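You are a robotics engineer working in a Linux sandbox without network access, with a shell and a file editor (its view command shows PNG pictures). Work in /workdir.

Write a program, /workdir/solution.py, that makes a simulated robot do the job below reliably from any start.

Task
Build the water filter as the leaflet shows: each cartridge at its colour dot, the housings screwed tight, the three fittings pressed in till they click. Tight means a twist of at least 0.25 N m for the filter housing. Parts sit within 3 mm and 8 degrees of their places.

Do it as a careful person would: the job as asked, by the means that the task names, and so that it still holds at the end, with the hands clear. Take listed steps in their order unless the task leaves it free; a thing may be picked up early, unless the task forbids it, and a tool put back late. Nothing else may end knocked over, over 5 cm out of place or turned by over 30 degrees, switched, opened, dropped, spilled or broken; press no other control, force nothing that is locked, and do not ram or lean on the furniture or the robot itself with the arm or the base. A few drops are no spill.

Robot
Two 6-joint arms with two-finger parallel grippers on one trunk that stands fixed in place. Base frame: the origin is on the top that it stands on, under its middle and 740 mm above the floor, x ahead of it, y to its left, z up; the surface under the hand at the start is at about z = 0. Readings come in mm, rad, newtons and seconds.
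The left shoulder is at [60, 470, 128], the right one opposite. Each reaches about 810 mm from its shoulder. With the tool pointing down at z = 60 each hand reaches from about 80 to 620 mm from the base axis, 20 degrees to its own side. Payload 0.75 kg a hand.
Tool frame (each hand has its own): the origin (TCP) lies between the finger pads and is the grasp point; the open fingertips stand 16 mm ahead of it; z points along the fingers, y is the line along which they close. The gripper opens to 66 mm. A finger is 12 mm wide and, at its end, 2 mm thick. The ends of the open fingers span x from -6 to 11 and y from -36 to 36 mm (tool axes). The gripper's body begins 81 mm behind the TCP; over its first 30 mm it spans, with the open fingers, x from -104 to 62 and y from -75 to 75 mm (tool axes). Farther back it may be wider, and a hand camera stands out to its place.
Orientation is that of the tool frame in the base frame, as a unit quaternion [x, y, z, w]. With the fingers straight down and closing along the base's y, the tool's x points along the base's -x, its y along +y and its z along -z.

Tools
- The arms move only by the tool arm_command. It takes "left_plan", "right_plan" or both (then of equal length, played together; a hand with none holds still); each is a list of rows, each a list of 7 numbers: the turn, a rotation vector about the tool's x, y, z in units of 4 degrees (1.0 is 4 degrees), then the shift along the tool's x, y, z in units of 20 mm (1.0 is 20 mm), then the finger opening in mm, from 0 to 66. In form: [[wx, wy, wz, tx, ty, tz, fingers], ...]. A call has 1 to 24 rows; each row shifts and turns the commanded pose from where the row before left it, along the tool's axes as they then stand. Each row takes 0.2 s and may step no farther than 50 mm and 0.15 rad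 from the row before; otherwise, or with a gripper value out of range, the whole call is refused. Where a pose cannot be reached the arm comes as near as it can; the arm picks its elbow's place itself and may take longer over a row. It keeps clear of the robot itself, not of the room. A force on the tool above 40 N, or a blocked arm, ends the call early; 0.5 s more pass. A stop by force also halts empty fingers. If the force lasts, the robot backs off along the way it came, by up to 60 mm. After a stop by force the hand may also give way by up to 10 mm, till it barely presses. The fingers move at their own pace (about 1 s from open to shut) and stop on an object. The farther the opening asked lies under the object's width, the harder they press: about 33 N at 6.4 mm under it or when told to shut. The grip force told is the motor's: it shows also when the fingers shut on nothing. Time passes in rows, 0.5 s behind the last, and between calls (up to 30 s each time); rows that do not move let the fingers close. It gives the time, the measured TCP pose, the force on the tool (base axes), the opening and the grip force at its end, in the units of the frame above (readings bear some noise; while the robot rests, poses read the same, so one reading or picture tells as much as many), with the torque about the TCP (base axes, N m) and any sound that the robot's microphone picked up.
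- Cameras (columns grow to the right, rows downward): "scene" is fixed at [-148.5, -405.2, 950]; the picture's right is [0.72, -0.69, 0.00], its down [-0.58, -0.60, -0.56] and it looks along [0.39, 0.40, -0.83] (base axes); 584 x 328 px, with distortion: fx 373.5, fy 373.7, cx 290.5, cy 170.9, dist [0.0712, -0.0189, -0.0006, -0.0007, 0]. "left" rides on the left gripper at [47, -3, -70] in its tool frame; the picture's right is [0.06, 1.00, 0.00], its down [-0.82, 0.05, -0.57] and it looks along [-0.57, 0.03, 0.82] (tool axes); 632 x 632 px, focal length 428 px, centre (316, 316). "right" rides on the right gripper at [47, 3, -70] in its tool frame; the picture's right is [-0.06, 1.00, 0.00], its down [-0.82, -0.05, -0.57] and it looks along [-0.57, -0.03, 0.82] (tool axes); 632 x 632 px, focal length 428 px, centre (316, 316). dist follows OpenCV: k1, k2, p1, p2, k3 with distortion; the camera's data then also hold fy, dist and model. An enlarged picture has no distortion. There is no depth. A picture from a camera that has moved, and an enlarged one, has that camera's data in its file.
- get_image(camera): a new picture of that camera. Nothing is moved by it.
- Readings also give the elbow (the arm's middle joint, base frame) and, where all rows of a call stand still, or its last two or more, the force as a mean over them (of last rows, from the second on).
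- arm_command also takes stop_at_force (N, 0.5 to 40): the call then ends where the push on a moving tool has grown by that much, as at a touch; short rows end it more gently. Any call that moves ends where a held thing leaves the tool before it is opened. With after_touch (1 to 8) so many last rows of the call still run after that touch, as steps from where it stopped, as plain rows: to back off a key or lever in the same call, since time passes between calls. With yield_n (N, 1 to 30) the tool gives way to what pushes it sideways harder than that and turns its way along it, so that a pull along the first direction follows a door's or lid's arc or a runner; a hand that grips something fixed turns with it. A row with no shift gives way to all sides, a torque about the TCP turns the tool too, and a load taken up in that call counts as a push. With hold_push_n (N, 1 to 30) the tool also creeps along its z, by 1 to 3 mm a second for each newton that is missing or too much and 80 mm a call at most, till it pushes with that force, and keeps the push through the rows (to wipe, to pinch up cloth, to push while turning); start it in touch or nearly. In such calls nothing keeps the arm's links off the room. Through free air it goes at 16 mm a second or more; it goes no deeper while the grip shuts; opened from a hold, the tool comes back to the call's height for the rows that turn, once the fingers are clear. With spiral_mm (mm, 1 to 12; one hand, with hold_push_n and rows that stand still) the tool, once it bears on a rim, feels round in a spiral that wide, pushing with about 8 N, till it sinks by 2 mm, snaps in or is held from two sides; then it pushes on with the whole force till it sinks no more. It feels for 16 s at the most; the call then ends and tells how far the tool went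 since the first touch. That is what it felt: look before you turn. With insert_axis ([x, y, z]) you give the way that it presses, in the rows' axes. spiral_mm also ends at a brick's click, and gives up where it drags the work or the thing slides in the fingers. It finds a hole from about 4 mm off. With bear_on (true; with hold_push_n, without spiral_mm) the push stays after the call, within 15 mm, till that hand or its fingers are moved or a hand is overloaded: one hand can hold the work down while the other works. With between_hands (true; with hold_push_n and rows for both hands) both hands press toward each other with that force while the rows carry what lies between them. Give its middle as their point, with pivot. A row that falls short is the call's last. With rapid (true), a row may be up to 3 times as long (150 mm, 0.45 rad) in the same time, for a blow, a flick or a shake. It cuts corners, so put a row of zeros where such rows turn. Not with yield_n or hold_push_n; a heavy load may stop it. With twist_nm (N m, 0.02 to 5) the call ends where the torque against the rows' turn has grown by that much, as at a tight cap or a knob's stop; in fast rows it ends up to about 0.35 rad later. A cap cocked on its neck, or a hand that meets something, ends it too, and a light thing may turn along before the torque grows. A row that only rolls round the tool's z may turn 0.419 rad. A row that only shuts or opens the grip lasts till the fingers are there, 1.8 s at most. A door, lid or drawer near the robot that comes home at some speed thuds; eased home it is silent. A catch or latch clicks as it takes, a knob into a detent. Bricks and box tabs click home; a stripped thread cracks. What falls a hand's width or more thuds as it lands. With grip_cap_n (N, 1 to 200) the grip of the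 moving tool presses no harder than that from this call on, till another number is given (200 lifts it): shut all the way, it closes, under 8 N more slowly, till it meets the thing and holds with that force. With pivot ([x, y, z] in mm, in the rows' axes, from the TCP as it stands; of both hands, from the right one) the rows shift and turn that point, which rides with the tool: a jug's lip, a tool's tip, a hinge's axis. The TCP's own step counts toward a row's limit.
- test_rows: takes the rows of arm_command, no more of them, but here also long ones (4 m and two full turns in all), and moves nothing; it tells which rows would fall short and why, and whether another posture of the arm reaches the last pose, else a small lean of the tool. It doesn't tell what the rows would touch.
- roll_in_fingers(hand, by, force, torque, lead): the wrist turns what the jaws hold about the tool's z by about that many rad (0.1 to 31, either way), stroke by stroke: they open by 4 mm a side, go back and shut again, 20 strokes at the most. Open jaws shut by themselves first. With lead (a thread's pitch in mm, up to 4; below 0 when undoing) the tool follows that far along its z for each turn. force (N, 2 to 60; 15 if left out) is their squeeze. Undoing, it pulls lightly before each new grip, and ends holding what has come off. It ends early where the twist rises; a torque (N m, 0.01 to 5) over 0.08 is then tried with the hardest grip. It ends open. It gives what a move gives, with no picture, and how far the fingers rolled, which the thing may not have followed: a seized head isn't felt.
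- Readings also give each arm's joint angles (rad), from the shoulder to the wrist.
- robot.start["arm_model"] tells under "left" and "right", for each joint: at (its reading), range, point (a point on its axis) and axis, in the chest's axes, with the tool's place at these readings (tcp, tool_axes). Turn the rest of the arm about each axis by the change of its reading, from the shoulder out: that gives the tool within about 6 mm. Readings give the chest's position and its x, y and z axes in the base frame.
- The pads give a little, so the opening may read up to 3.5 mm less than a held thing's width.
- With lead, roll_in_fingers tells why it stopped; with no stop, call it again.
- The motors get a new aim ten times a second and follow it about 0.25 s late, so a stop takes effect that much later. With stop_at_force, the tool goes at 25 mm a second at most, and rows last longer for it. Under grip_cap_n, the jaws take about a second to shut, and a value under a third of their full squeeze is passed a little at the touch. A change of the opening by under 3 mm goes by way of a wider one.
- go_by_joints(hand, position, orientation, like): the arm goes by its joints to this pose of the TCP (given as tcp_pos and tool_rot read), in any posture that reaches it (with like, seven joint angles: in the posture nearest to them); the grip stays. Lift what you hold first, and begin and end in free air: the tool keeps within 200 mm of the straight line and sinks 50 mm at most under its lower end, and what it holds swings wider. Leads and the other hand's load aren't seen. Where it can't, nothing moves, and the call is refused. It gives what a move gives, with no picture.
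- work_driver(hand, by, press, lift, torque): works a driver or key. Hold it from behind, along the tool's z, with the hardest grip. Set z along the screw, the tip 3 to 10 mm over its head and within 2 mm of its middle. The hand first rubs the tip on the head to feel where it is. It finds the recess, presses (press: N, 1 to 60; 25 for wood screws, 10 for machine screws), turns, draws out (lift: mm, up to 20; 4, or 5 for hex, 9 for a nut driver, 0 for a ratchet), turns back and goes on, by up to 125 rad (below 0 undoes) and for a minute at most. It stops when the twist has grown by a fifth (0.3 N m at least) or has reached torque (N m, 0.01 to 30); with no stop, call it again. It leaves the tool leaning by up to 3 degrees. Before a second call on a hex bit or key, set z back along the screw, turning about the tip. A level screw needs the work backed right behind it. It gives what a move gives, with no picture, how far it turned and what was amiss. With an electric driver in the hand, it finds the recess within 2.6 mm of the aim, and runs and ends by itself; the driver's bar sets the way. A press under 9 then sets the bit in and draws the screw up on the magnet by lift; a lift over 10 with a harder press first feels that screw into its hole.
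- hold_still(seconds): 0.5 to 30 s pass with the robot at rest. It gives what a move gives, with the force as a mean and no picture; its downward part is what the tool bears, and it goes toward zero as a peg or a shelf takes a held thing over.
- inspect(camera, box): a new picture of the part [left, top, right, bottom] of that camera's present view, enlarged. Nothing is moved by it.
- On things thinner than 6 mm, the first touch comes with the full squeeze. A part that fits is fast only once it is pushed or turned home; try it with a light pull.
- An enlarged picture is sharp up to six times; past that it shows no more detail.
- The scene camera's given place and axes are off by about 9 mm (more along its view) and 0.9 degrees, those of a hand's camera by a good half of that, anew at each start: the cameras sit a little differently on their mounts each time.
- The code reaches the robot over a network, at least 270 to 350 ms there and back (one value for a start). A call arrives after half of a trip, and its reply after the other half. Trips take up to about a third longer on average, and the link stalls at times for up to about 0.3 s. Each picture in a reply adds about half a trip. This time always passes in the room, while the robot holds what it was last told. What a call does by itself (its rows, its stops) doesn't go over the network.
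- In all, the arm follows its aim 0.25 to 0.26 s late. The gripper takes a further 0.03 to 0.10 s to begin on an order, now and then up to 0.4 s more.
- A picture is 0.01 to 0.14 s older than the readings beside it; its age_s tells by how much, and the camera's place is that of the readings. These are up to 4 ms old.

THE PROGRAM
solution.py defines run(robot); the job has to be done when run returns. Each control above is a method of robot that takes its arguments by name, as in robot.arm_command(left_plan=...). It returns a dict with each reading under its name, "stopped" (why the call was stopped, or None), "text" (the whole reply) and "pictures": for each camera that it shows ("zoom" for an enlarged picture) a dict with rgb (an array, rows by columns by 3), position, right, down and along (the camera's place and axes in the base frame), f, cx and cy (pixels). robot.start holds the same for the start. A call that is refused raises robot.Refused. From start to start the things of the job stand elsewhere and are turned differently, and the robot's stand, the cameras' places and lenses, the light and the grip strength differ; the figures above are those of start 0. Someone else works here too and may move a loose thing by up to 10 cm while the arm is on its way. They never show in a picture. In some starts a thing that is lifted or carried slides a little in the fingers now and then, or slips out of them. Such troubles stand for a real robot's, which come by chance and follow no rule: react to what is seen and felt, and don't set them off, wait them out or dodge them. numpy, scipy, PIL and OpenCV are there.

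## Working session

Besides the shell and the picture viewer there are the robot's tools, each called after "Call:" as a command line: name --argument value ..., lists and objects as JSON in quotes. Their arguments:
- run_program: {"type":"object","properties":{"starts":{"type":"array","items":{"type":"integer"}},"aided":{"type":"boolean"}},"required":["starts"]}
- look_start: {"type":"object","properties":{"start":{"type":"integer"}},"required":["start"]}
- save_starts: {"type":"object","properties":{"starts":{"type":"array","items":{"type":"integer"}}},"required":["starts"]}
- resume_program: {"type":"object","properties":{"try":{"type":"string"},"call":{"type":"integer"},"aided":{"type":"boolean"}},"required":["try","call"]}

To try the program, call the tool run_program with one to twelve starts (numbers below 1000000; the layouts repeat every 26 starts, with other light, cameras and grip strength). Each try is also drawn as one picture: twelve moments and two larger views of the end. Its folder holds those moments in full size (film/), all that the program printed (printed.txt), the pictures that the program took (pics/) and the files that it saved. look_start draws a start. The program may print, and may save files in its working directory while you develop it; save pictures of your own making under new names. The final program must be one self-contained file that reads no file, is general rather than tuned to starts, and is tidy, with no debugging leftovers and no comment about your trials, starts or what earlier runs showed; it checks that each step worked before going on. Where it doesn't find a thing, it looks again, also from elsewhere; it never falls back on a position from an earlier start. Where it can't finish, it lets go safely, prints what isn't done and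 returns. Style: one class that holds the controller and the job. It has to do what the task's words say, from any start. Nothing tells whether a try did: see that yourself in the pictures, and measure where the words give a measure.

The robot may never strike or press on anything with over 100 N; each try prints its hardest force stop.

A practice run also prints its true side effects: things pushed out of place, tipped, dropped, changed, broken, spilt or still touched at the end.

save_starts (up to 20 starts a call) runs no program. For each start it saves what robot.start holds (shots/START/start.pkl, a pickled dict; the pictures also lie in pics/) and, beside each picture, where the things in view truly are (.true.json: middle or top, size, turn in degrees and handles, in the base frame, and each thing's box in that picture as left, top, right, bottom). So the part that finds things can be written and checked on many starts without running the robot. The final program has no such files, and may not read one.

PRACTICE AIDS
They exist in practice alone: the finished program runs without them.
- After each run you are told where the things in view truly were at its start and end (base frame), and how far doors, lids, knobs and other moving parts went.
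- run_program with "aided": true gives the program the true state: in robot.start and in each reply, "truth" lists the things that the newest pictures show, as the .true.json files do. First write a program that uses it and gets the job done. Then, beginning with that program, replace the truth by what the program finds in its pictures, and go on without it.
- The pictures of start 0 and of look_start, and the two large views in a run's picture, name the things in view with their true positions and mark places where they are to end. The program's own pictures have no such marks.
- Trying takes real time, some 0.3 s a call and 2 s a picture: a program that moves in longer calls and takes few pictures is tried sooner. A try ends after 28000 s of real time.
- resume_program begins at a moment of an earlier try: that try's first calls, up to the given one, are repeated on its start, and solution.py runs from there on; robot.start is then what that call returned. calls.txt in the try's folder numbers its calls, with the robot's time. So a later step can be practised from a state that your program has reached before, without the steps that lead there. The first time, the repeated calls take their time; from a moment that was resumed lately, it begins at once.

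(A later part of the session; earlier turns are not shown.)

Call:
run_program --starts '[54,57,60,64,65,66,68,69,72,73,74,75]' --aided true

```text
start 54: the program ran to its end; ended at 2062 s after 761 calls; force stops 0; side effects: none; picture: runs/032_start54/film.png
truly, at the start (base frame, mm): water filter base middle [303.0, 52.0, 26.0], turned -65.0 degrees; housing seal middle [236.0, 311.0, 31.0], turned -90.0 degrees; orange filter cartridge middle [244.0, 529.0, 50.0], turned -174.0 degrees; housing seal middle [321.0, 310.0, 31.0], turned -90.0 degrees; black filter cartridge middle [393.0, 544.0, 50.0], turned 92.0 degrees; housing seal middle [406.0, 310.0, 31.0], turned -90.0 degrees; green filter cartridge middle [236.0, 424.0, 55.0], turned -90.0 degrees; filter housing middle [231.0, -255.0, 80.0], turned -70.0 degrees; filter housing middle [336.0, -189.0, 80.0], turned 158.0 degrees; filter housing middle [405.0, -297.0, 80.0], turned 8.0 degrees; inlet elbow middle [560.0, -238.0, 8.0], turned 32.0 degrees; drain stopper middle [76.0, -294.0, 16.0], turned 84.0 degrees; cartridge board middle [321.0, 363.0, 14.0], turned -90.0 degrees; housing board middle [318.0, -260.0, 10.0], turned -90.0 degrees; water filter leaflet middle [568.0, 60.0, 133.0], turned -90.0 degrees
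truly, at the end (base frame, mm): water filter base middle [303.0, 51.0, 26.0], turned -65.0 degrees; housing seal middle [303.0, 51.0, 31.0], turned 25.0 degrees; orange filter cartridge middle [267.0, 129.0, 78.0], turned 107.0 degrees; housing seal middle [268.0, 129.0, 31.0], turned 26.0 degrees; black filter cartridge middle [303.0, 51.0, 78.0], turned -154.0 degrees; housing seal middle [339.0, -26.0, 31.0], turned -141.0 degrees; green filter cartridge middle [339.0, -26.0, 78.0], turned -104.0 degrees; filter housing middle [303.0, 51.0, 93.0], turned -82.0 degrees; filter housing middle [268.0, 129.0, 93.0], turned -124.0 degrees; filter housing middle [339.0, -26.0, 93.0], turned -25.0 degrees; inlet elbow middle [235.0, 179.0, 49.0], turned -64.0 degrees; filter spout middle [362.0, -82.0, 112.0], turned -64.0 degrees; drain stopper middle [338.0, -92.0, 44.0], turned -24.0 degrees; cartridge board middle [321.0, 363.0, 14.0], turned -90.0 degrees; housing board middle [318.0, -260.0, 10.0], turned -90.0 degrees
Setback: the right arm stopped in row 18 (right hand): the held thing left the tool; the commanded pose is now the measured one
Setback: the fingers missed the housing
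Setback: the housing is not where it was
The filter is built.
calls 761 pics 196 real 2854 cpu 265

start 57: the program ran to its end; ended at 2110 s after 762 calls; force stops 0; side effects: none; picture: runs/032_start57/film.png
truly, at the start (base frame, mm): water filter base middle [331.0, 104.0, 26.0], turned -15.0 degrees; housing seal middle [305.0, 378.0, 31.0], turned -95.0 degrees; orange filter cartridge middle [400.0, 484.0, 55.0], turned -95.0 degrees; housing seal middle [390.0, 371.0, 31.0], turned -95.0 degrees; black filter cartridge middle [485.0, 476.0, 55.0], turned -95.0 degrees; housing seal middle [475.0, 364.0, 31.0], turned -95.0 degrees; green filter cartridge middle [96.0, 324.0, 50.0], turned -19.0 degrees; filter housing middle [285.0, -172.0, 80.0], turned 22.0 degrees; filter housing middle [413.0, -200.0, 80.0], turned 145.0 degrees; filter housing middle [442.0, -312.0, 80.0], turned 11.0 degrees; inlet elbow middle [246.0, -441.0, 8.0], turned 141.0 degrees; filter spout middle [470.0, -446.0, 10.0], turned -162.0 degrees; drain stopper middle [313.0, -23.0, 16.0], turned -129.0 degrees; water filter leaflet middle [618.0, 60.0, 133.0], turned -90.0 degrees; housing board middle [368.0, -260.0, 10.0], turned -90.0 degrees; cartridge board middle [395.0, 424.0, 14.0], turned -95.0 degrees
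truly, at the end (base frame, mm): water filter base middle [331.0, 105.0, 26.0], turned -15.0 degrees; housing seal middle [330.0, 105.0, 31.0], turned 75.0 degrees; orange filter cartridge middle [249.0, 127.0, 78.0], turned -70.0 degrees; black filter cartridge middle [330.0, 106.0, 78.0], turned -5.0 degrees; green filter cartridge middle [413.0, 83.0, 78.0], turned -136.0 degrees; filter housing middle [249.0, 127.0, 93.0], turned -15.0 degrees; filter housing middle [331.0, 105.0, 93.0], turned -132.0 degrees; filter housing middle [413.0, 84.0, 93.0], turned 1.0 degrees; inlet elbow middle [189.0, 134.0, 49.0], turned -12.0 degrees; filter spout middle [471.0, 66.0, 112.0], turned -13.0 degrees; drain stopper middle [464.0, 41.0, 44.0], turned -53.0 degrees; cartridge board middle [395.0, 424.0, 14.0], turned -95.0 degrees; housing board middle [368.0, -260.0, 10.0], turned -90.0 degrees
Setback: the right arm stopped in row 16 (right hand): the held thing left the tool; the commanded pose is now the measured one
Setback: the elbow is not where it was
The filter is built.
calls 762 pics 193 real 2909 cpu 258

start 60: the program ran to its end; ended at 2500 s after 942 calls; force stops 0; side effects: none; picture: runs/032_start60/film.png
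truly, at the start (base frame, mm): water filter base middle [270.0, 27.0, 26.0], turned -166.0 degrees; housing seal middle [283.0, 277.0, 31.0], turned -90.0 degrees; orange filter cartridge middle [383.0, 510.0, 50.0], turned -77.0 degrees; housing seal middle [368.0, 277.0, 31.0], turned -90.0 degrees; black filter cartridge middle [553.0, 421.0, 50.0], turned 97.0 degrees; housing seal middle [453.0, 277.0, 31.0], turned -90.0 degrees; green filter cartridge middle [189.0, 367.0, 50.0], turned -113.0 degrees; filter housing middle [283.0, -250.0, 80.0], turned -90.0 degrees; filter housing middle [393.0, -246.0, 80.0], turned -96.0 degrees; filter housing middle [468.0, -294.0, 80.0], turned -104.0 degrees; inlet elbow middle [106.0, -222.0, 8.0], turned 54.0 degrees; filter spout middle [489.0, -46.0, 13.0], turned -170.0 degrees; drain stopper middle [513.0, -49.0, 9.0], turned 101.0 degrees; cartridge board middle [368.0, 330.0, 14.0], turned -90.0 degrees; housing board middle [368.0, -310.0, 10.0], turned -90.0 degrees; water filter leaflet middle [623.0, 26.0, 133.0], turned -88.0 degrees
truly, at the end (base frame, mm): water filter base middle [270.0, 30.0, 26.0], turned -167.0 degrees; orange filter cartridge middle [353.0, 49.0, 78.0], turned 176.0 degrees; black filter cartridge middle [270.0, 30.0, 78.0], turned 169.0 degrees; green filter cartridge middle [188.0, 11.0, 78.0], turned -159.0 degrees; filter housing middle [353.0, 49.0, 93.0], turned -128.0 degrees; filter housing middle [270.0, 30.0, 93.0], turned -60.0 degrees; filter housing middle [187.0, 12.0, 93.0], turned -84.0 degrees; inlet elbow middle [410.0, 71.0, 49.0], turned -169.0 degrees; filter spout middle [132.0, -55.0, 112.0], turned -6.0 degrees; drain stopper middle [123.0, 26.0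, 44.0], turned 55.0 degrees; cartridge board middle [368.0, 330.0, 14.0], turned -90.0 degrees; housing board middle [368.0, -310.0, 10.0], turned -90.0 degrees
Setback: there is no way to grip the stopper
Setback: there is no way to grip the stopper
Setback: the right arm stopped in row 12 (right hand): the held thing left the tool; the commanded pose is now the measured one
The filter is built.
calls 942 pics 237 real 3165 cpu 289

start 64: the program ran to its end; ended at 2074 s after 781 calls; force stops 0; side effects: none; picture: runs/032_start64/film.png
truly, at the start (base frame, mm): water filter base middle [177.0, 61.0, 26.0], turned 73.0 degrees; housing seal middle [233.0, 327.0, 31.0], turned -90.0 degrees; orange filter cartridge middle [181.0, 564.0, 50.0], turned -16.0 degrees; housing seal middle [318.0, 327.0, 31.0], turned -90.0 degrees; black filter cartridge middle [403.0, 440.0, 55.0], turned -90.0 degrees; housing seal middle [403.0, 327.0, 31.0], turned -90.0 degrees; green filter cartridge middle [141.0, 295.0, 50.0], turned 115.0 degrees; filter housing middle [209.0, -172.0, 80.0], turned 15.0 degrees; filter housing middle [325.0, -199.0, 80.0], turned -74.0 degrees; filter housing middle [400.0, -212.0, 80.0], turned -180.0 degrees; filter spout middle [593.0, -159.0, 11.0], turned 58.0 degrees; drain stopper middle [234.0, -398.0, 16.0], turned -138.0 degrees; housing board middle [315.0, -256.0, 10.0], turned -91.0 degrees; cartridge board middle [318.0, 380.0, 14.0], turned -90.0 degrees; water filter leaflet middle [566.0, 81.0, 133.0], turned -90.0 degrees
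truly, at the end (base frame, mm): water filter base middle [177.0, 61.0, 26.0], turned 73.0 degrees; housing seal middle [153.0, -20.0, 31.0], turned 164.0 degrees; orange filter cartridge middle [153.0, -21.0, 78.0], turned 88.0 degrees; housing seal middle [177.0, 61.0, 31.0], turned 163.0 degrees; black filter cartridge middle [177.0, 61.0, 78.0], turned -47.0 degrees; housing seal middle [201.0, 143.0, 31.0], turned 178.0 degrees; green filter cartridge middle [201.0, 142.0, 78.0], turned 8.0 degrees; filter housing middle [153.0, -20.0, 93.0], turned -177.0 degrees; filter housing middle [177.0, 61.0, 93.0], turned -6.0 degrees; filter housing middle [201.0, 143.0, 93.0], turned -143.0 degrees; inlet elbow middle [144.0, -80.0, 49.0], turned 75.0 degrees; filter spout middle [220.0, 201.0, 112.0], turned 76.0 degrees; drain stopper middle [245.0, 192.0, 44.0], turned 86.0 degrees; cartridge board middle [318.0, 380.0, 14.0], turned -90.0 degrees; housing board middle [315.0, -256.0, 10.0], turned -90.0 degrees
Setback: there is no way to bring the stopper to its place
The filter is built.
calls 781 pics 185 real 2899 cpu 251

start 65: the program ran to its end; ended at 2388 s after 903 calls; force stops 0; side effects: none; picture: runs/032_start65/film.png
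truly, at the start (base frame, mm): water filter base middle [266.0, -56.0, 26.0], turned -11.0 degrees; housing seal middle [235.0, 229.0, 31.0], turned -81.0 degrees; orange filter cartridge middle [302.0, 354.0, 55.0], turned -81.0 degrees; housing seal middle [319.0, 242.0, 31.0], turned -81.0 degrees; black filter cartridge middle [394.0, 476.0, 50.0], turned 75.0 degrees; housing seal middle [403.0, 255.0, 31.0], turned -81.0 degrees; green filter cartridge middle [316.0, 497.0, 50.0], turned -110.0 degrees; filter housing middle [311.0, -306.0, 80.0], turned -171.0 degrees; filter housing middle [387.0, -310.0, 80.0], turned -80.0 degrees; filter housing middle [453.0, -231.0, 80.0], turned 109.0 degrees; inlet elbow middle [104.0, -209.0, 8.0], turned 124.0 degrees; filter spout middle [616.0, -178.0, 11.0], turned 81.0 degrees; drain stopper middle [204.0, -376.0, 16.0], turned 161.0 degrees; cartridge board middle [311.0, 294.0, 14.0], turned -81.0 degrees; housing board middle [368.0, -310.0, 10.0], turned -90.0 degrees; water filter leaflet middle [587.0, 46.0, 133.0], turned -93.0 degrees
truly, at the end (base frame, mm): water filter base middle [265.0, -59.0, 26.0], turned -11.0 degrees; orange filter cartridge middle [182.0, -43.0, 78.0], turned -62.0 degrees; black filter cartridge middle [266.0, -60.0, 78.0], turned 50.0 degrees; housing seal middle [348.0, -75.0, 31.0], turned -54.0 degrees; green filter cartridge middle [348.0, -75.0, 78.0], turned 60.0 degrees; filter housing middle [182.0, -44.0, 93.0], turned -8.0 degrees; filter housing middle [349.0, -75.0, 93.0], turned -68.0 degrees; filter housing middle [265.0, -59.0, 93.0], turned -89.0 degrees; inlet elbow middle [121.0, -41.0, 49.0], turned -8.0 degrees; filter spout middle [407.0, -88.0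, 112.0], turned -10.0 degrees; drain stopper middle [402.0, -114.0, 44.0], turned 122.0 degrees; housing board middle [368.0, -310.0, 10.0], turned -90.0 degrees; cartridge board middle [311.0, 294.0, 14.0], turned -81.0 degrees
Setback: the left arm fell short
Setback: the elbow does not sit right
Setback: the elbow is not where it was
Setback: there is no free way for the right arm
Setback: there is no free way for the right arm
The filter is built.
calls 903 pics 228 real 3164 cpu 276

start 66: the program ran to its end; ended at 2192 s after 816 calls; force stops 1, the hardest at 40 N; side effects: none; picture: runs/032_start66/film.png
truly, at the start (base frame, mm): water filter base middle [273.0, 28.0, 26.0], turned 6.0 degrees; housing seal middle [236.0, 274.0, 31.0], turned -89.0 degrees; orange filter cartridge middle [297.0, 473.0, 50.0], turned -166.0 degrees; housing seal middle [321.0, 275.0, 31.0], turned -89.0 degrees; black filter cartridge middle [374.0, 473.0, 50.0], turned -111.0 degrees; housing seal middle [406.0, 276.0, 31.0], turned -89.0 degrees; green filter cartridge middle [235.0, 387.0, 55.0], turned -89.0 degrees; filter housing middle [266.0, -312.0, 80.0], turned -117.0 degrees; filter housing middle [311.0, -218.0, 80.0], turned 178.0 degrees; filter housing middle [416.0, -289.0, 80.0], turned 165.0 degrees; inlet elbow middle [481.0, -462.0, 8.0], turned -30.0 degrees; filter spout middle [263.0, -552.0, 9.0], turned -90.0 degrees; drain stopper middle [179.0, -230.0, 16.0], turned -91.0 degrees; housing board middle [364.0, -290.0, 10.0], turned -92.0 degrees; cartridge board middle [321.0, 328.0, 14.0], turned -89.0 degrees; water filter leaflet middle [618.0, 10.0, 133.0], turned -90.0 degrees
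truly, at the end (base frame, mm): water filter base middle [304.0, -87.0, 62.0], turned 89.0 degrees; orange filter cartridge middle [354.0, -173.0, 56.0], turned 130.0 degrees; black filter cartridge middle [356.0, -88.0, 49.0], turned -99.0 degrees; green filter cartridge middle [358.0, -3.0, 42.0], turned -103.0 degrees; filter housing middle [370.0, -89.0, 48.0], turned -107.0 degrees; filter housing middle [368.0, -174.0, 55.0], turned -86.0 degrees; filter housing middle [372.0, -5.0, 41.0], turned -98.0 degrees; inlet elbow middle [322.0, -232.0, 61.0], turned 88.0 degrees; filter spout middle [263.0, -552.0, 9.0], turned -90.0 degrees; drain stopper middle [573.0, 252.0, 9.0], turned -67.0 degrees; cartridge board middle [321.0, 328.0, 14.0], turned -89.0 degrees; housing board middle [364.0, -291.0, 10.0], turned -92.0 degrees
Setback: the stopper does not sit right
Setback: the base is nowhere to be seen
Setback: the right arm stopped in row 17 (right hand): the force on the tool passed its limit at 40 N (the readings are from after the stop); the commanded pose is now the measured one
Setback: the base is nowhere to be seen
Setback: there is no way to grip the stopper
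Setback: there is no way to grip the stopper
Setback: the base is nowhere to be seen
Setback: there is no way to grip the stopper
Giving up: the stopper could not be put in
Not done: elbow, stopper, spout
calls 816 pics 224 real 3053 cpu 288

start 68: the program ran to its end; ended at 2864 s after 1086 calls; force stops 0; side effects: none; picture: runs/032_start68/film.png
truly, at the start (base frame, mm): water filter base middle [339.0, 40.0, 26.0], turned 38.0 degrees; housing seal middle [283.0, 277.0, 31.0], turned -90.0 degrees; orange filter cartridge middle [368.0, 390.0, 55.0], turned -90.0 degrees; housing seal middle [368.0, 277.0, 31.0], turned -90.0 degrees; black filter cartridge middle [409.0, 526.0, 50.0], turned -98.0 degrees; housing seal middle [453.0, 277.0, 31.0], turned -90.0 degrees; green filter cartridge middle [61.0, 255.0, 50.0], turned 26.0 degrees; filter housing middle [283.0, -250.0, 80.0], turned -90.0 degrees; filter housing middle [365.0, -290.0, 80.0], turned 135.0 degrees; filter housing middle [453.0, -275.0, 80.0], turned -21.0 degrees; inlet elbow middle [562.0, -266.0, 8.0], turned -2.0 degrees; filter spout middle [393.0, -485.0, 10.0], turned -176.0 degrees; drain stopper middle [156.0, -143.0, 16.0], turned 16.0 degrees; housing board middle [368.0, -310.0, 10.0], turned -90.0 degrees; cartridge board middle [368.0, 330.0, 14.0], turned -90.0 degrees; water filter leaflet middle [625.0, -5.0, 133.0], turned -91.0 degrees
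truly, at the end (base frame, mm): water filter base middle [338.0, 42.0, 26.0], turned 38.0 degrees; housing seal middle [338.0, 42.0, 31.0], turned 129.0 degrees; orange filter cartridge middle [271.0, -10.0, 78.0], turned -38.0 degrees; housing seal middle [271.0, -11.0, 31.0], turned 174.0 degrees; black filter cartridge middle [338.0, 42.0, 78.0], turned 56.0 degrees; housing seal middle [405.0, 95.0, 31.0], turned 84.0 degrees; green filter cartridge middle [405.0, 95.0, 78.0], turned 37.0 degrees; filter housing middle [271.0, -10.0, 93.0], turned -148.0 degrees; filter housing middle [338.0, 42.0, 93.0], turned -178.0 degrees; filter housing middle [405.0, 95.0, 93.0], turned -19.0 degrees; inlet elbow middle [229.0, -54.0, 49.0], turned 38.0 degrees; filter spout middle [393.0, -485.0, 10.0], turned -176.0 degrees; drain stopper middle [137.0, 49.0, 16.0], turned -139.0 degrees; cartridge board middle [368.0, 330.0, 14.0], turned -90.0 degrees; housing board middle [368.0, -310.0, 10.0], turned -90.0 degrees
Setback: the left arm stopped in row 9 (left hand): the held thing left the tool; the commanded pose is now the measured one
Setback: the elbow does not sit right
Setback: the elbow is not where it was
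Setback: the elbow does not go in
Setback: there is no way to bring the stopper to its place
Setback: there is no way to bring the stopper to its place
Setback: there is no way to bring the stopper to its place
Setback: there is no way to bring the stopper to its place
Setback: there is no way to bring the stopper to its place
Setback: there is no way to bring the stopper to its place
Setback: there is no way to bring the stopper to its place
Setback: there is no way to bring the stopper to its place
Giving up: the stopper could not be put in
Not done: stopper, spout
calls 1086 pics 232 real 3393 cpu 298

start 69: the program ran to its end; ended at 2304 s after 857 calls; force stops 0; side effects: none; picture: runs/032_start69/film.png
truly, at the start (base frame, mm): water filter base middle [373.0, 13.0, 26.0], turned -87.0 degrees; housing seal middle [283.0, 277.0, 31.0], turned -90.0 degrees; orange filter cartridge middle [457.0, 499.0, 50.0], turned 79.0 degrees; housing seal middle [368.0, 277.0, 31.0], turned -90.0 degrees; black filter cartridge middle [453.0, 390.0, 55.0], turned -90.0 degrees; housing seal middle [453.0, 277.0, 31.0], turned -90.0 degrees; green filter cartridge middle [333.0, 478.0, 50.0], turned 33.0 degrees; filter housing middle [237.0, -345.0, 80.0], turned 63.0 degrees; filter housing middle [361.0, -269.0, 80.0], turned -165.0 degrees; filter housing middle [439.0, -339.0, 80.0], turned -97.0 degrees; inlet elbow middle [180.0, -43.0, 8.0], turned 149.0 degrees; filter spout middle [235.0, -431.0, 19.0], turned 62.0 degrees; drain stopper middle [464.0, -99.0, 16.0], turned 110.0 degrees; cartridge board middle [368.0, 330.0, 14.0], turned -90.0 degrees; water filter leaflet middle [618.0, 10.0, 133.0], turned -90.0 degrees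; housing board middle [324.0, -335.0, 10.0], turned -96.0 degrees
truly, at the end (base frame, mm): water filter base middle [371.0, 14.0, 26.0], turned -87.0 degrees; housing seal middle [374.0, -71.0, 31.0], turned -42.0 degrees; orange filter cartridge middle [367.0, 98.0, 78.0], turned -23.0 degrees; housing seal middle [367.0, 99.0, 31.0], turned -161.0 degrees; black filter cartridge middle [371.0, 14.0, 78.0], turned -117.0 degrees; housing seal middle [371.0, 15.0, 30.0], turned 141.0 degrees; green filter cartridge middle [374.0, -71.0, 78.0], turned -132.0 degrees; filter housing middle [375.0, -71.0, 93.0], turned 44.0 degrees; filter housing middle [367.0, 99.0, 93.0], turned 147.0 degrees; filter housing middle [371.0, 14.0, 93.0], turned -73.0 degrees; inlet elbow middle [355.0, 158.0, 49.0], turned -85.0 degrees; filter spout middle [375.0, -131.0, 112.0], turned -87.0 degrees; drain stopper middle [350.0, -132.0, 44.0], turned 38.0 degrees; housing board middle [324.0, -335.0, 10.0], turned -96.0 degrees; cartridge board middle [368.0, 330.0, 14.0], turned -90.0 degrees
Setback: the seal does not sit right
Setback: the spout does not sit right
The filter is built.
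calls 857 pics 215 real 3105 cpu 270

start 72: the program ran to its end; ended at 2396 s after 902 calls; force stops 0; side effects: none; picture: runs/032_start72/film.png
truly, at the start (base frame, mm): water filter base middle [390.0, -5.0, 26.0], turned -87.0 degrees; housing seal middle [271.0, 256.0, 31.0], turned -85.0 degrees; orange filter cartridge middle [299.0, 506.0, 50.0], turned 86.0 degrees; housing seal middle [356.0, 263.0, 31.0], turned -85.0 degrees; black filter cartridge middle [430.0, 384.0, 55.0], turned -85.0 degrees; housing seal middle [440.0, 271.0, 31.0], turned -85.0 degrees; green filter cartridge middle [261.0, 368.0, 55.0], turned -85.0 degrees; filter housing middle [262.0, -357.0, 80.0], turned 79.0 degrees; filter housing middle [335.0, -270.0, 80.0], turned -47.0 degrees; filter housing middle [472.0, -223.0, 80.0], turned -68.0 degrees; inlet elbow middle [378.0, -458.0, 8.0], turned -107.0 degrees; filter spout middle [666.0, -270.0, 10.0], turned 118.0 degrees; drain stopper middle [302.0, -66.0, 16.0], turned -177.0 degrees; housing board middle [368.0, -310.0, 10.0], turned -90.0 degrees; cartridge board middle [351.0, 316.0, 14.0], turned -85.0 degrees; water filter leaflet middle [613.0, 46.0, 133.0], turned -91.0 degrees
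truly, at the end (base frame, mm): water filter base middle [388.0, -2.0, 26.0], turned -87.0 degrees; housing seal middle [392.0, -87.0, 31.0], turned 94.0 degrees; orange filter cartridge middle [383.0, 82.0, 78.0], turned 0.0 degrees; black filter cartridge middle [388.0, -3.0, 78.0], turned -81.0 degrees; housing seal middle [387.0, -3.0, 30.0], turned -55.0 degrees; green filter cartridge middle [393.0, -87.0, 78.0], turned 37.0 degrees; filter housing middle [393.0, -87.0, 93.0], turned 46.0 degrees; filter housing middle [388.0, -2.0, 93.0], turned -67.0 degrees; filter housing middle [383.0, 83.0, 93.0], turned -161.0 degrees; inlet elbow middle [371.0, 142.0, 49.0], turned -88.0 degrees; filter spout middle [395.0, -148.0, 112.0], turned -86.0 degrees; drain stopper middle [369.0, -149.0, 44.0], turned -24.0 degrees; cartridge board middle [351.0, 316.0, 14.0], turned -85.0 degrees; housing board middle [368.0, -310.0, 10.0], turned -90.0 degrees
Setback: the right arm went astray
The filter is built.
calls 902 pics 209 real 3085 cpu 262

start 73: the program ran to its end; ended at 2045 s after 775 calls; force stops 0; side effects: none; picture: runs/032_start73/film.png
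truly, at the start (base frame, mm): water filter base middle [306.0, 11.0, 26.0], turned -125.0 degrees; housing seal middle [283.0, 277.0, 31.0], turned -90.0 degrees; orange filter cartridge middle [368.0, 390.0, 55.0], turned -90.0 degrees; housing seal middle [368.0, 277.0, 31.0], turned -90.0 degrees; black filter cartridge middle [453.0, 390.0, 55.0], turned -90.0 degrees; housing seal middle [453.0, 277.0, 31.0], turned -90.0 degrees; green filter cartridge middle [240.0, 511.0, 50.0], turned -126.0 degrees; filter housing middle [260.0, -273.0, 80.0], turned -14.0 degrees; filter housing middle [346.0, -359.0, 80.0], turned 160.0 degrees; filter housing middle [371.0, -244.0, 80.0], turned -123.0 degrees; filter spout middle [573.0, -375.0, 10.0], turned 92.0 degrees; drain stopper middle [470.0, -174.0, 16.0], turned 29.0 degrees; cartridge board middle [368.0, 330.0, 14.0], turned -90.0 degrees; housing board middle [368.0, -310.0, 10.0], turned -90.0 degrees; water filter leaflet middle [624.0, -35.0, 133.0], turned -91.0 degrees
truly, at the end (base frame, mm): water filter base middle [307.0, 13.0, 26.0], turned -125.0 degrees; orange filter cartridge middle [355.0, 82.0, 78.0], turned -21.0 degrees; black filter cartridge middle [307.0, 13.0, 78.0], turned -20.0 degrees; green filter cartridge middle [258.0, -57.0, 78.0], turned 138.0 degrees; filter housing middle [307.0, 13.0, 93.0], turned 5.0 degrees; filter housing middle [258.0, -57.0, 93.0], turned -47.0 degrees; filter housing middle [356.0, 82.0, 93.0], turned -164.0 degrees; filter spout middle [223.0, -104.0, 112.0], turned -128.0 degrees; drain stopper middle [201.0, -90.0, 44.0], turned -21.0 degrees; cartridge board middle [368.0, 330.0, 14.0], turned -90.0 degrees; housing board middle [368.0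, -310.0, 10.0], turned -90.0 degrees
The filter is built.
calls 775 pics 189 real 2880 cpu 249

start 74: the program ran to its end; ended at 2141 s after 811 calls; force stops 0; side effects: none; picture: runs/032_start74/film.png
truly, at the start (base frame, mm): water filter base middle [256.0, 53.0, 26.0], turned -163.0 degrees; housing seal middle [283.0, 277.0, 31.0], turned -90.0 degrees; orange filter cartridge middle [296.0, 495.0, 50.0], turned -133.0 degrees; housing seal middle [368.0, 277.0, 31.0], turned -90.0 degrees; black filter cartridge middle [453.0, 390.0, 55.0], turned -90.0 degrees; housing seal middle [453.0, 277.0, 31.0], turned -90.0 degrees; green filter cartridge middle [75.0, 306.0, 50.0], turned 171.0 degrees; filter housing middle [256.0, -225.0, 80.0], turned -8.0 degrees; filter housing middle [418.0, -338.0, 80.0], turned -55.0 degrees; filter housing middle [446.0, -244.0, 80.0], turned 138.0 degrees; inlet elbow middle [603.0, -425.0, 8.0], turned -51.0 degrees; filter spout middle [330.0, -112.0, 10.0], turned 31.0 degrees; drain stopper middle [133.0, -155.0, 16.0], turned -46.0 degrees; cartridge board middle [368.0, 330.0, 14.0], turned -90.0 degrees; water filter leaflet middle [624.0, 34.0, 133.0], turned -91.0 degrees; housing board middle [368.0, -310.0, 10.0], turned -90.0 degrees
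truly, at the end (base frame, mm): water filter base middle [257.0, 54.0, 26.0], turned -163.0 degrees; orange filter cartridge middle [338.0, 79.0, 78.0], turned 110.0 degrees; black filter cartridge middle [257.0, 53.0, 78.0], turned 139.0 degrees; green filter cartridge middle [176.0, 28.0, 78.0], turned -20.0 degrees; filter housing middle [338.0, 79.0, 93.0], turned -41.0 degrees; filter housing middle [175.0, 29.0, 93.0], turned -14.0 degrees; filter housing middle [257.0, 54.0, 93.0], turned -121.0 degrees; inlet elbow middle [393.0, 105.0, 49.0], turned -165.0 degrees; filter spout middle [118.0, 13.0, 112.0], turned -164.0 degrees; drain stopper middle [110.0, 38.0, 44.0], turned -26.0 degrees; cartridge board middle [368.0, 330.0, 14.0], turned -90.0 degrees; housing board middle [368.0, -310.0, 10.0], turned -90.0 degrees
Setback: the fingers missed the elbow
Setback: there is no way to bring the stopper to its place
The filter is built.
calls 811 pics 194 real 2967 cpu 264

start 75: the program ran to its end; ended at 2097 s after 793 calls; force stops 0; side effects: none; picture: runs/032_start75/film.png
truly, at the start (base frame, mm): water filter base middle [261.0, 78.0, 26.0], turned 6.0 degrees; housing seal middle [283.0, 277.0, 31.0], turned -90.0 degrees; orange filter cartridge middle [368.0, 390.0, 55.0], turned -90.0 degrees; housing seal middle [368.0, 277.0, 31.0], turned -90.0 degrees; black filter cartridge middle [532.0, 479.0, 50.0], turned -176.0 degrees; housing seal middle [453.0, 277.0, 31.0], turned -90.0 degrees; green filter cartridge middle [283.0, 390.0, 55.0], turned -90.0 degrees; filter housing middle [239.0, -193.0, 80.0], turned -96.0 degrees; filter housing middle [332.0, -245.0, 80.0], turned 169.0 degrees; filter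 housing middle [423.0, -288.0, 80.0], turned 74.0 degrees; inlet elbow middle [123.0, -293.0, 8.0], turned -155.0 degrees; filter spout middle [454.0, -553.0, 10.0], turned 66.0 degrees; drain stopper middle [214.0, -437.0, 16.0], turned -78.0 degrees; housing board middle [317.0, -262.0, 10.0], turned -96.0 degrees; cartridge board middle [368.0, 330.0, 14.0], turned -90.0 degrees; water filter leaflet middle [606.0, -15.0, 133.0], turned -89.0 degrees
truly, at the end (base frame, mm): water filter base middle [260.0, 78.0, 26.0], turned 6.0 degrees; housing seal middle [176.0, 69.0, 31.0], turned 97.0 degrees; orange filter cartridge middle [176.0, 69.0, 78.0], turned 21.0 degrees; housing seal middle [261.0, 77.0, 31.0], turned 97.0 degrees; black filter cartridge middle [261.0, 78.0, 78.0], turned 49.0 degrees; housing seal middle [344.0, 88.0, 31.0], turned 99.0 degrees; green filter cartridge middle [345.0, 88.0, 78.0], turned 157.0 degrees; filter housing middle [176.0, 69.0, 93.0], turned -84.0 degrees; filter housing middle [260.0, 78.0, 93.0], turned -161.0 degrees; filter housing middle [345.0, 87.0, 93.0], turned 104.0 degrees; inlet elbow middle [118.0, 54.0, 49.0], turned 12.0 degrees; filter spout middle [406.0, 92.0, 112.0], turned 8.0 degrees; drain stopper middle [408.0, 66.0, 44.0], turned 153.0 degrees; cartridge board middle [368.0, 330.0, 14.0], turned -90.0 degrees; housing board middle [317.0, -262.0, 10.0], turned -96.0 degrees
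Setback: the elbow is not where it was
Setback: the right arm fell short
Setback: the right arm fell short
The filter is built.
calls 793 pics 196 real 2981 cpu 264
```

```bash
cd /workdir/dev; wc -l src/*.py; cat src/i_job.py
```

```text
   222 src/a_geo.py
   113 src/b_shapes.py
   228 src/c_parts.py
   320 src/d_vision.py
   256 src/e_motion.py
   313 src/f_look.py
   128 src/g_plan.py
   194 src/h_act.py
   200 src/i_job.py
  1974 total

    # ---- the steps of the job

    def holder(self, thing):
        return next((arm for arm in self.arms if arm.held is thing), None)

    def take_in_hand(self, thing, seat):
        """Gets a part into a grip with which it can be seated. Gives the arm, and the seat turned to suit that grip."""
        seats = seat @ thing.kind.symmetries
        if not self.holder(thing):
            self.locate(thing)
        endings = {arm.name: self.ending_costs(arm, thing, seat) for arm in self.arms}
        if not self.holder(thing):
            self.pick_up(thing, endings)
        for passes in range(4):
            arm = self.holder(thing)
            grip = _, tool, width = arm, inverse(arm.hold), arm.width
            costs = self.seating_costs(arm, thing, seats, tool, np.full(len(seats), width))
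            costs += blind_cost(thing.kind, tool, width)
            way = self.passing(thing, grip, endings[self.other(arm).name]) if costs.min() > PASSING_COST else None
            if costs.min() < (way[0] + PASSING_COST * (1 + passes) if way else np.inf):
                return arm, seats[costs.argmin()]
            way = way or self.passing_twice(thing, grip, endings[arm.name])
            if way:
                snap(self, 'pass ' + thing.kind.name)
                self.hand_over(arm, *way[1:])
        self.put_down(self.holder(thing))
        raise Setback(f"there is no way to bring the {thing.kind.name} to its place")

    def screw_down(self, thing):
        """Turns a housing that stands on its neck, stroke by stroke, till it is tight."""
        arm, width, tools = self.best_stroke(thing)
        stroke, frictions = SPINS[len(tools) - 1] - PROOF_TURN, [0.1]
        self.park(self.other(arm))
        self.set_fingers(arm, opening_for(width))
        for _ in range(int(22 / stroke) + 4):
            self.travel(arm, self.reach(arm, self.where(thing) @ tools[0] @ STAND_OFF))
            self.see_base([self.look(arm)], thing.seat[:3, 3])
            fit = fit_resting(self.past_others([arm.view], thing), HOUSING, self.where(thing), 2)
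            if fit.match < LEAST_MERIT:
                raise Setback("the housing is not where it was")
            self.base.pose = moved(place(fit.pose - self.where(thing), 100 * Z) * (1, 1, 0)) @ self.base.pose
            self.grip(arm, thing, tools[0], width)
            if self.turn(arm, thing, stroke) or self.twisting(arm) > np.median(frictions) + 0.2:
                thing.fast = self.tighten(arm, thing, np.median(frictions) + TIGHT)
            else:
                frictions.append(self.twisting(arm))
            self.let_go(arm, opening_for(width))
            if thing.fast:
                return
        raise Setback("the housing does not come tight")

    def press_home(self, arm, seat):
        """Presses the held fitting into its port, harder each time, till it clicks."""
        for height, sway in ((-3, 0), (-6, 0), (2, 0), (-7, 1.2), (-11, 1.2)):
            if not arm.held.fast:
                self.lower(arm, seat, height, sway)

    def put_in(self, thing, seat):
        """Fetches a part, puts it on its seat and lets go."""
        kind, (arm, seat) = thing.kind, self.take_in_hand(thing, seat)
        if not self.hover(arm, seat):
            self.find_base(seat[:3, 3], arm)
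            self.hover(arm, seat)
        thing.fast = False
        for rim in kind.rims:
            self.enter(arm, seat, rim)
        snap(self, 'in ' + kind.name)
        if kind.name in PORTS:
            self.press_home(arm, seat)
        for sway in (0, 1.5):
            if kind.name not in PORTS and self.offset(arm, seat)[2] > kind.drop + 2.5:
                self.lower(arm, seat, kind.drop - 2, sway)
        self.sight_seat(arm, seat)
        if not thing.fast and (not -4 < self.offset(arm, seat)[2] < kind.drop + 5 or self.skew(arm, seat) > 0.15):
            raise Setback(f"the {kind.name} sticks")
        thing.seat = moved(THREAD_TOP * Z) @ seat if kind is HOUSING else seat
        self.let_go(arm)

    def check_seat(self, thing):
        """Makes sure that a part sits where it was put. If not, it counts as loose again."""
        miss = self.examine(thing, thing.seat)
        if miss is None or norm(miss[:3]) > 0.085 or norm(miss[3:]) > 2.6:
            miss = self.examine(thing, thing.seat)
        if miss is not None and norm(miss[:3]) < 0.105 and norm(miss[3:5]) < 2.8:
            if abs(miss[5]) < 2.5 and (thing.fast or thing.kind.name not in PORTS):
                return
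            if thing.kind is HOUSING:
                thing.seat, thing.fast = moved(miss[5] * Z) @ thing.seat, False
                return
        thing.pose = self.where(thing) @ (UPRIGHT if miss is None else untwist(miss))
        thing.seat, thing.fallen = None, True
        raise Setback(f"the {thing.kind.name} does not sit right")

    def recover(self, arm):
        """After a setback, notes what a hand has lost and draws it away from the work."""
        with contextlib.suppress(Setback):
            if arm.held:
                self.check_grip(arm)
        with contextlib.suppress(Setback):
            if not arm.held and arm.opening == 0:
                self.set_fingers(arm, opening_for(arm.gap))
            for _ in range(7):
                T = self.tool(arm)
                ways = np.array([T, moved(20 * Z) @ T] + ([] if arm.held else [T @ moved(-20 * Z)]))
                rooms = self.leeway(arm, joints_for(arm.build, ways), arm.gap, self.bodies(arm), self.load(arm), 2)
                if rooms[0] > 8:
                    break
                self.slide(arm, ways[1 + rooms[1:].argmax()], 6, free=False)

    def make_room(self, thing):
        """Moves a loose part that is in the way of a thing, or the spout, which may lie over one that does not show."""
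        hiders = [other for other in self.things if other.kind is SPOUT and other is not thing and other.seat is None]
        for other in (hiders if thing.pose is NOWHERE else self.neighbours(thing, 50.0))[:1]:
            self.locate(other)
            self.pick_up(other, {arm.name: grip_table(other.kind.name).costs for arm in self.arms})
            self.put_down(self.holder(other))

    def install(self, thing, seat):
        """Puts a part in its place and makes it fast. After a setback it tries again, and in other ways."""
        for attempt in range(ATTEMPTS):
            self.whim = min(attempt, 3.0)
            self.left.aim_known = self.right.aim_known = False    # rounding errors add up over many rows
            try:
                for arm in self.arms:
                    if arm.held and (arm.held is not thing or attempt % 3 == 0):
                        self.put_down(arm)
                if thing.seat is None and not self.holder(thing):
                    if attempt in (3, 6):
                        self.find_base(seat[:3, 3], self.nearer(self.base))
                    if attempt in (2, 5):
                        self.make_room(thing)
                    if attempt == 4 and not thing.handled:
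                        thing.pose, thing.not_at = NOWHERE, [thing.pose]
                if thing.seat is None:
                    self.put_in(thing, seat)
                self.check_seat(thing)
                if thing.kind is HOUSING and not thing.fast:
                    snap(self, 'screw')
                    self.screw_down(thing)
                    self.check_seat(thing)
                if thing.fast or thing.kind is not HOUSING:
                    return
            except (Setback, self.robot.Refused) as setback:
                print("Setback:", setback)
                say('SETBACK', setback)
                snap(self, 'setback')
                for arm in self.arms:
                    self.recover(arm)
                if attempt:
                    self.park_both()
        raise Setback(f"the {thing.kind.name} could not be put in")

    def prepare(self):
        """Calibrates the arms, finds the things and lists the steps of the leaflet as (part, seat) pairs."""
        for step in (self.calibrate, self.take_stock, self.read_dots):
            for attempts_left in (2, 1, 0):
                try:
                    colours = step()
                    break
                except Setback as setback:
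                    print("Setback:", setback)
                    if not attempts_left:
                        raise
        kinds = [SEAL] * 3 + [CARTRIDGES[colour] for colour in colours] + [HOUSING] * 3 + [ELBOW, STOPPER, SPOUT]
        self.steps = list(zip(kinds, moved(NECKS * 3 + list(PORTS.values()))))

    def placed(self):
        """The parts that are in their places, and fast there if they are to be."""
        return [thing for thing in self.things
                if thing.seat is not None and (thing.fast or thing.kind.name not in ("housing", *PORTS))]

    def open_steps(self):
        return [(kind, seat) for kind, seat in self.steps
                if not any(thing.kind is kind and norm((thing.seat - seat)[:2, 3]) < 1 for thing in self.placed())]

    def build(self):
        """Does the whole job. Whatever comes of it, the hands end empty and clear of the work."""
        try:
            self.prepare()
            for _ in range(len(self.steps) + len(PORTS)):    # a fitting may come loose again
                for kind, seat in self.open_steps()[:1]:
                    snap(self, 'before ' + kind.name)
                    spare = [thing for thing in self.things
                             if thing.kind is kind and not any(thing is other for other in self.placed())]
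                    self.install(min(spare, key=lambda thing: norm((thing.pose - self.base.pose)[:3, 3])), seat)
        except Setback as setback:
            print("Giving up:", setback)
        for arm in self.arms:
            for step in (self.put_down, self.put_down, self.put_down, self.let_go):
                with contextlib.suppress(Setback):
                    if arm.held:
                        step(arm)
        self.park_both()
        undone = ", ".join(kind.name for kind, _ in self.open_steps()) if self.steps else "everything"
        print(f"Not done: {undone}" if undone else "The filter is built.")


def run(robot):
    FilterBuilder(robot).build()
```

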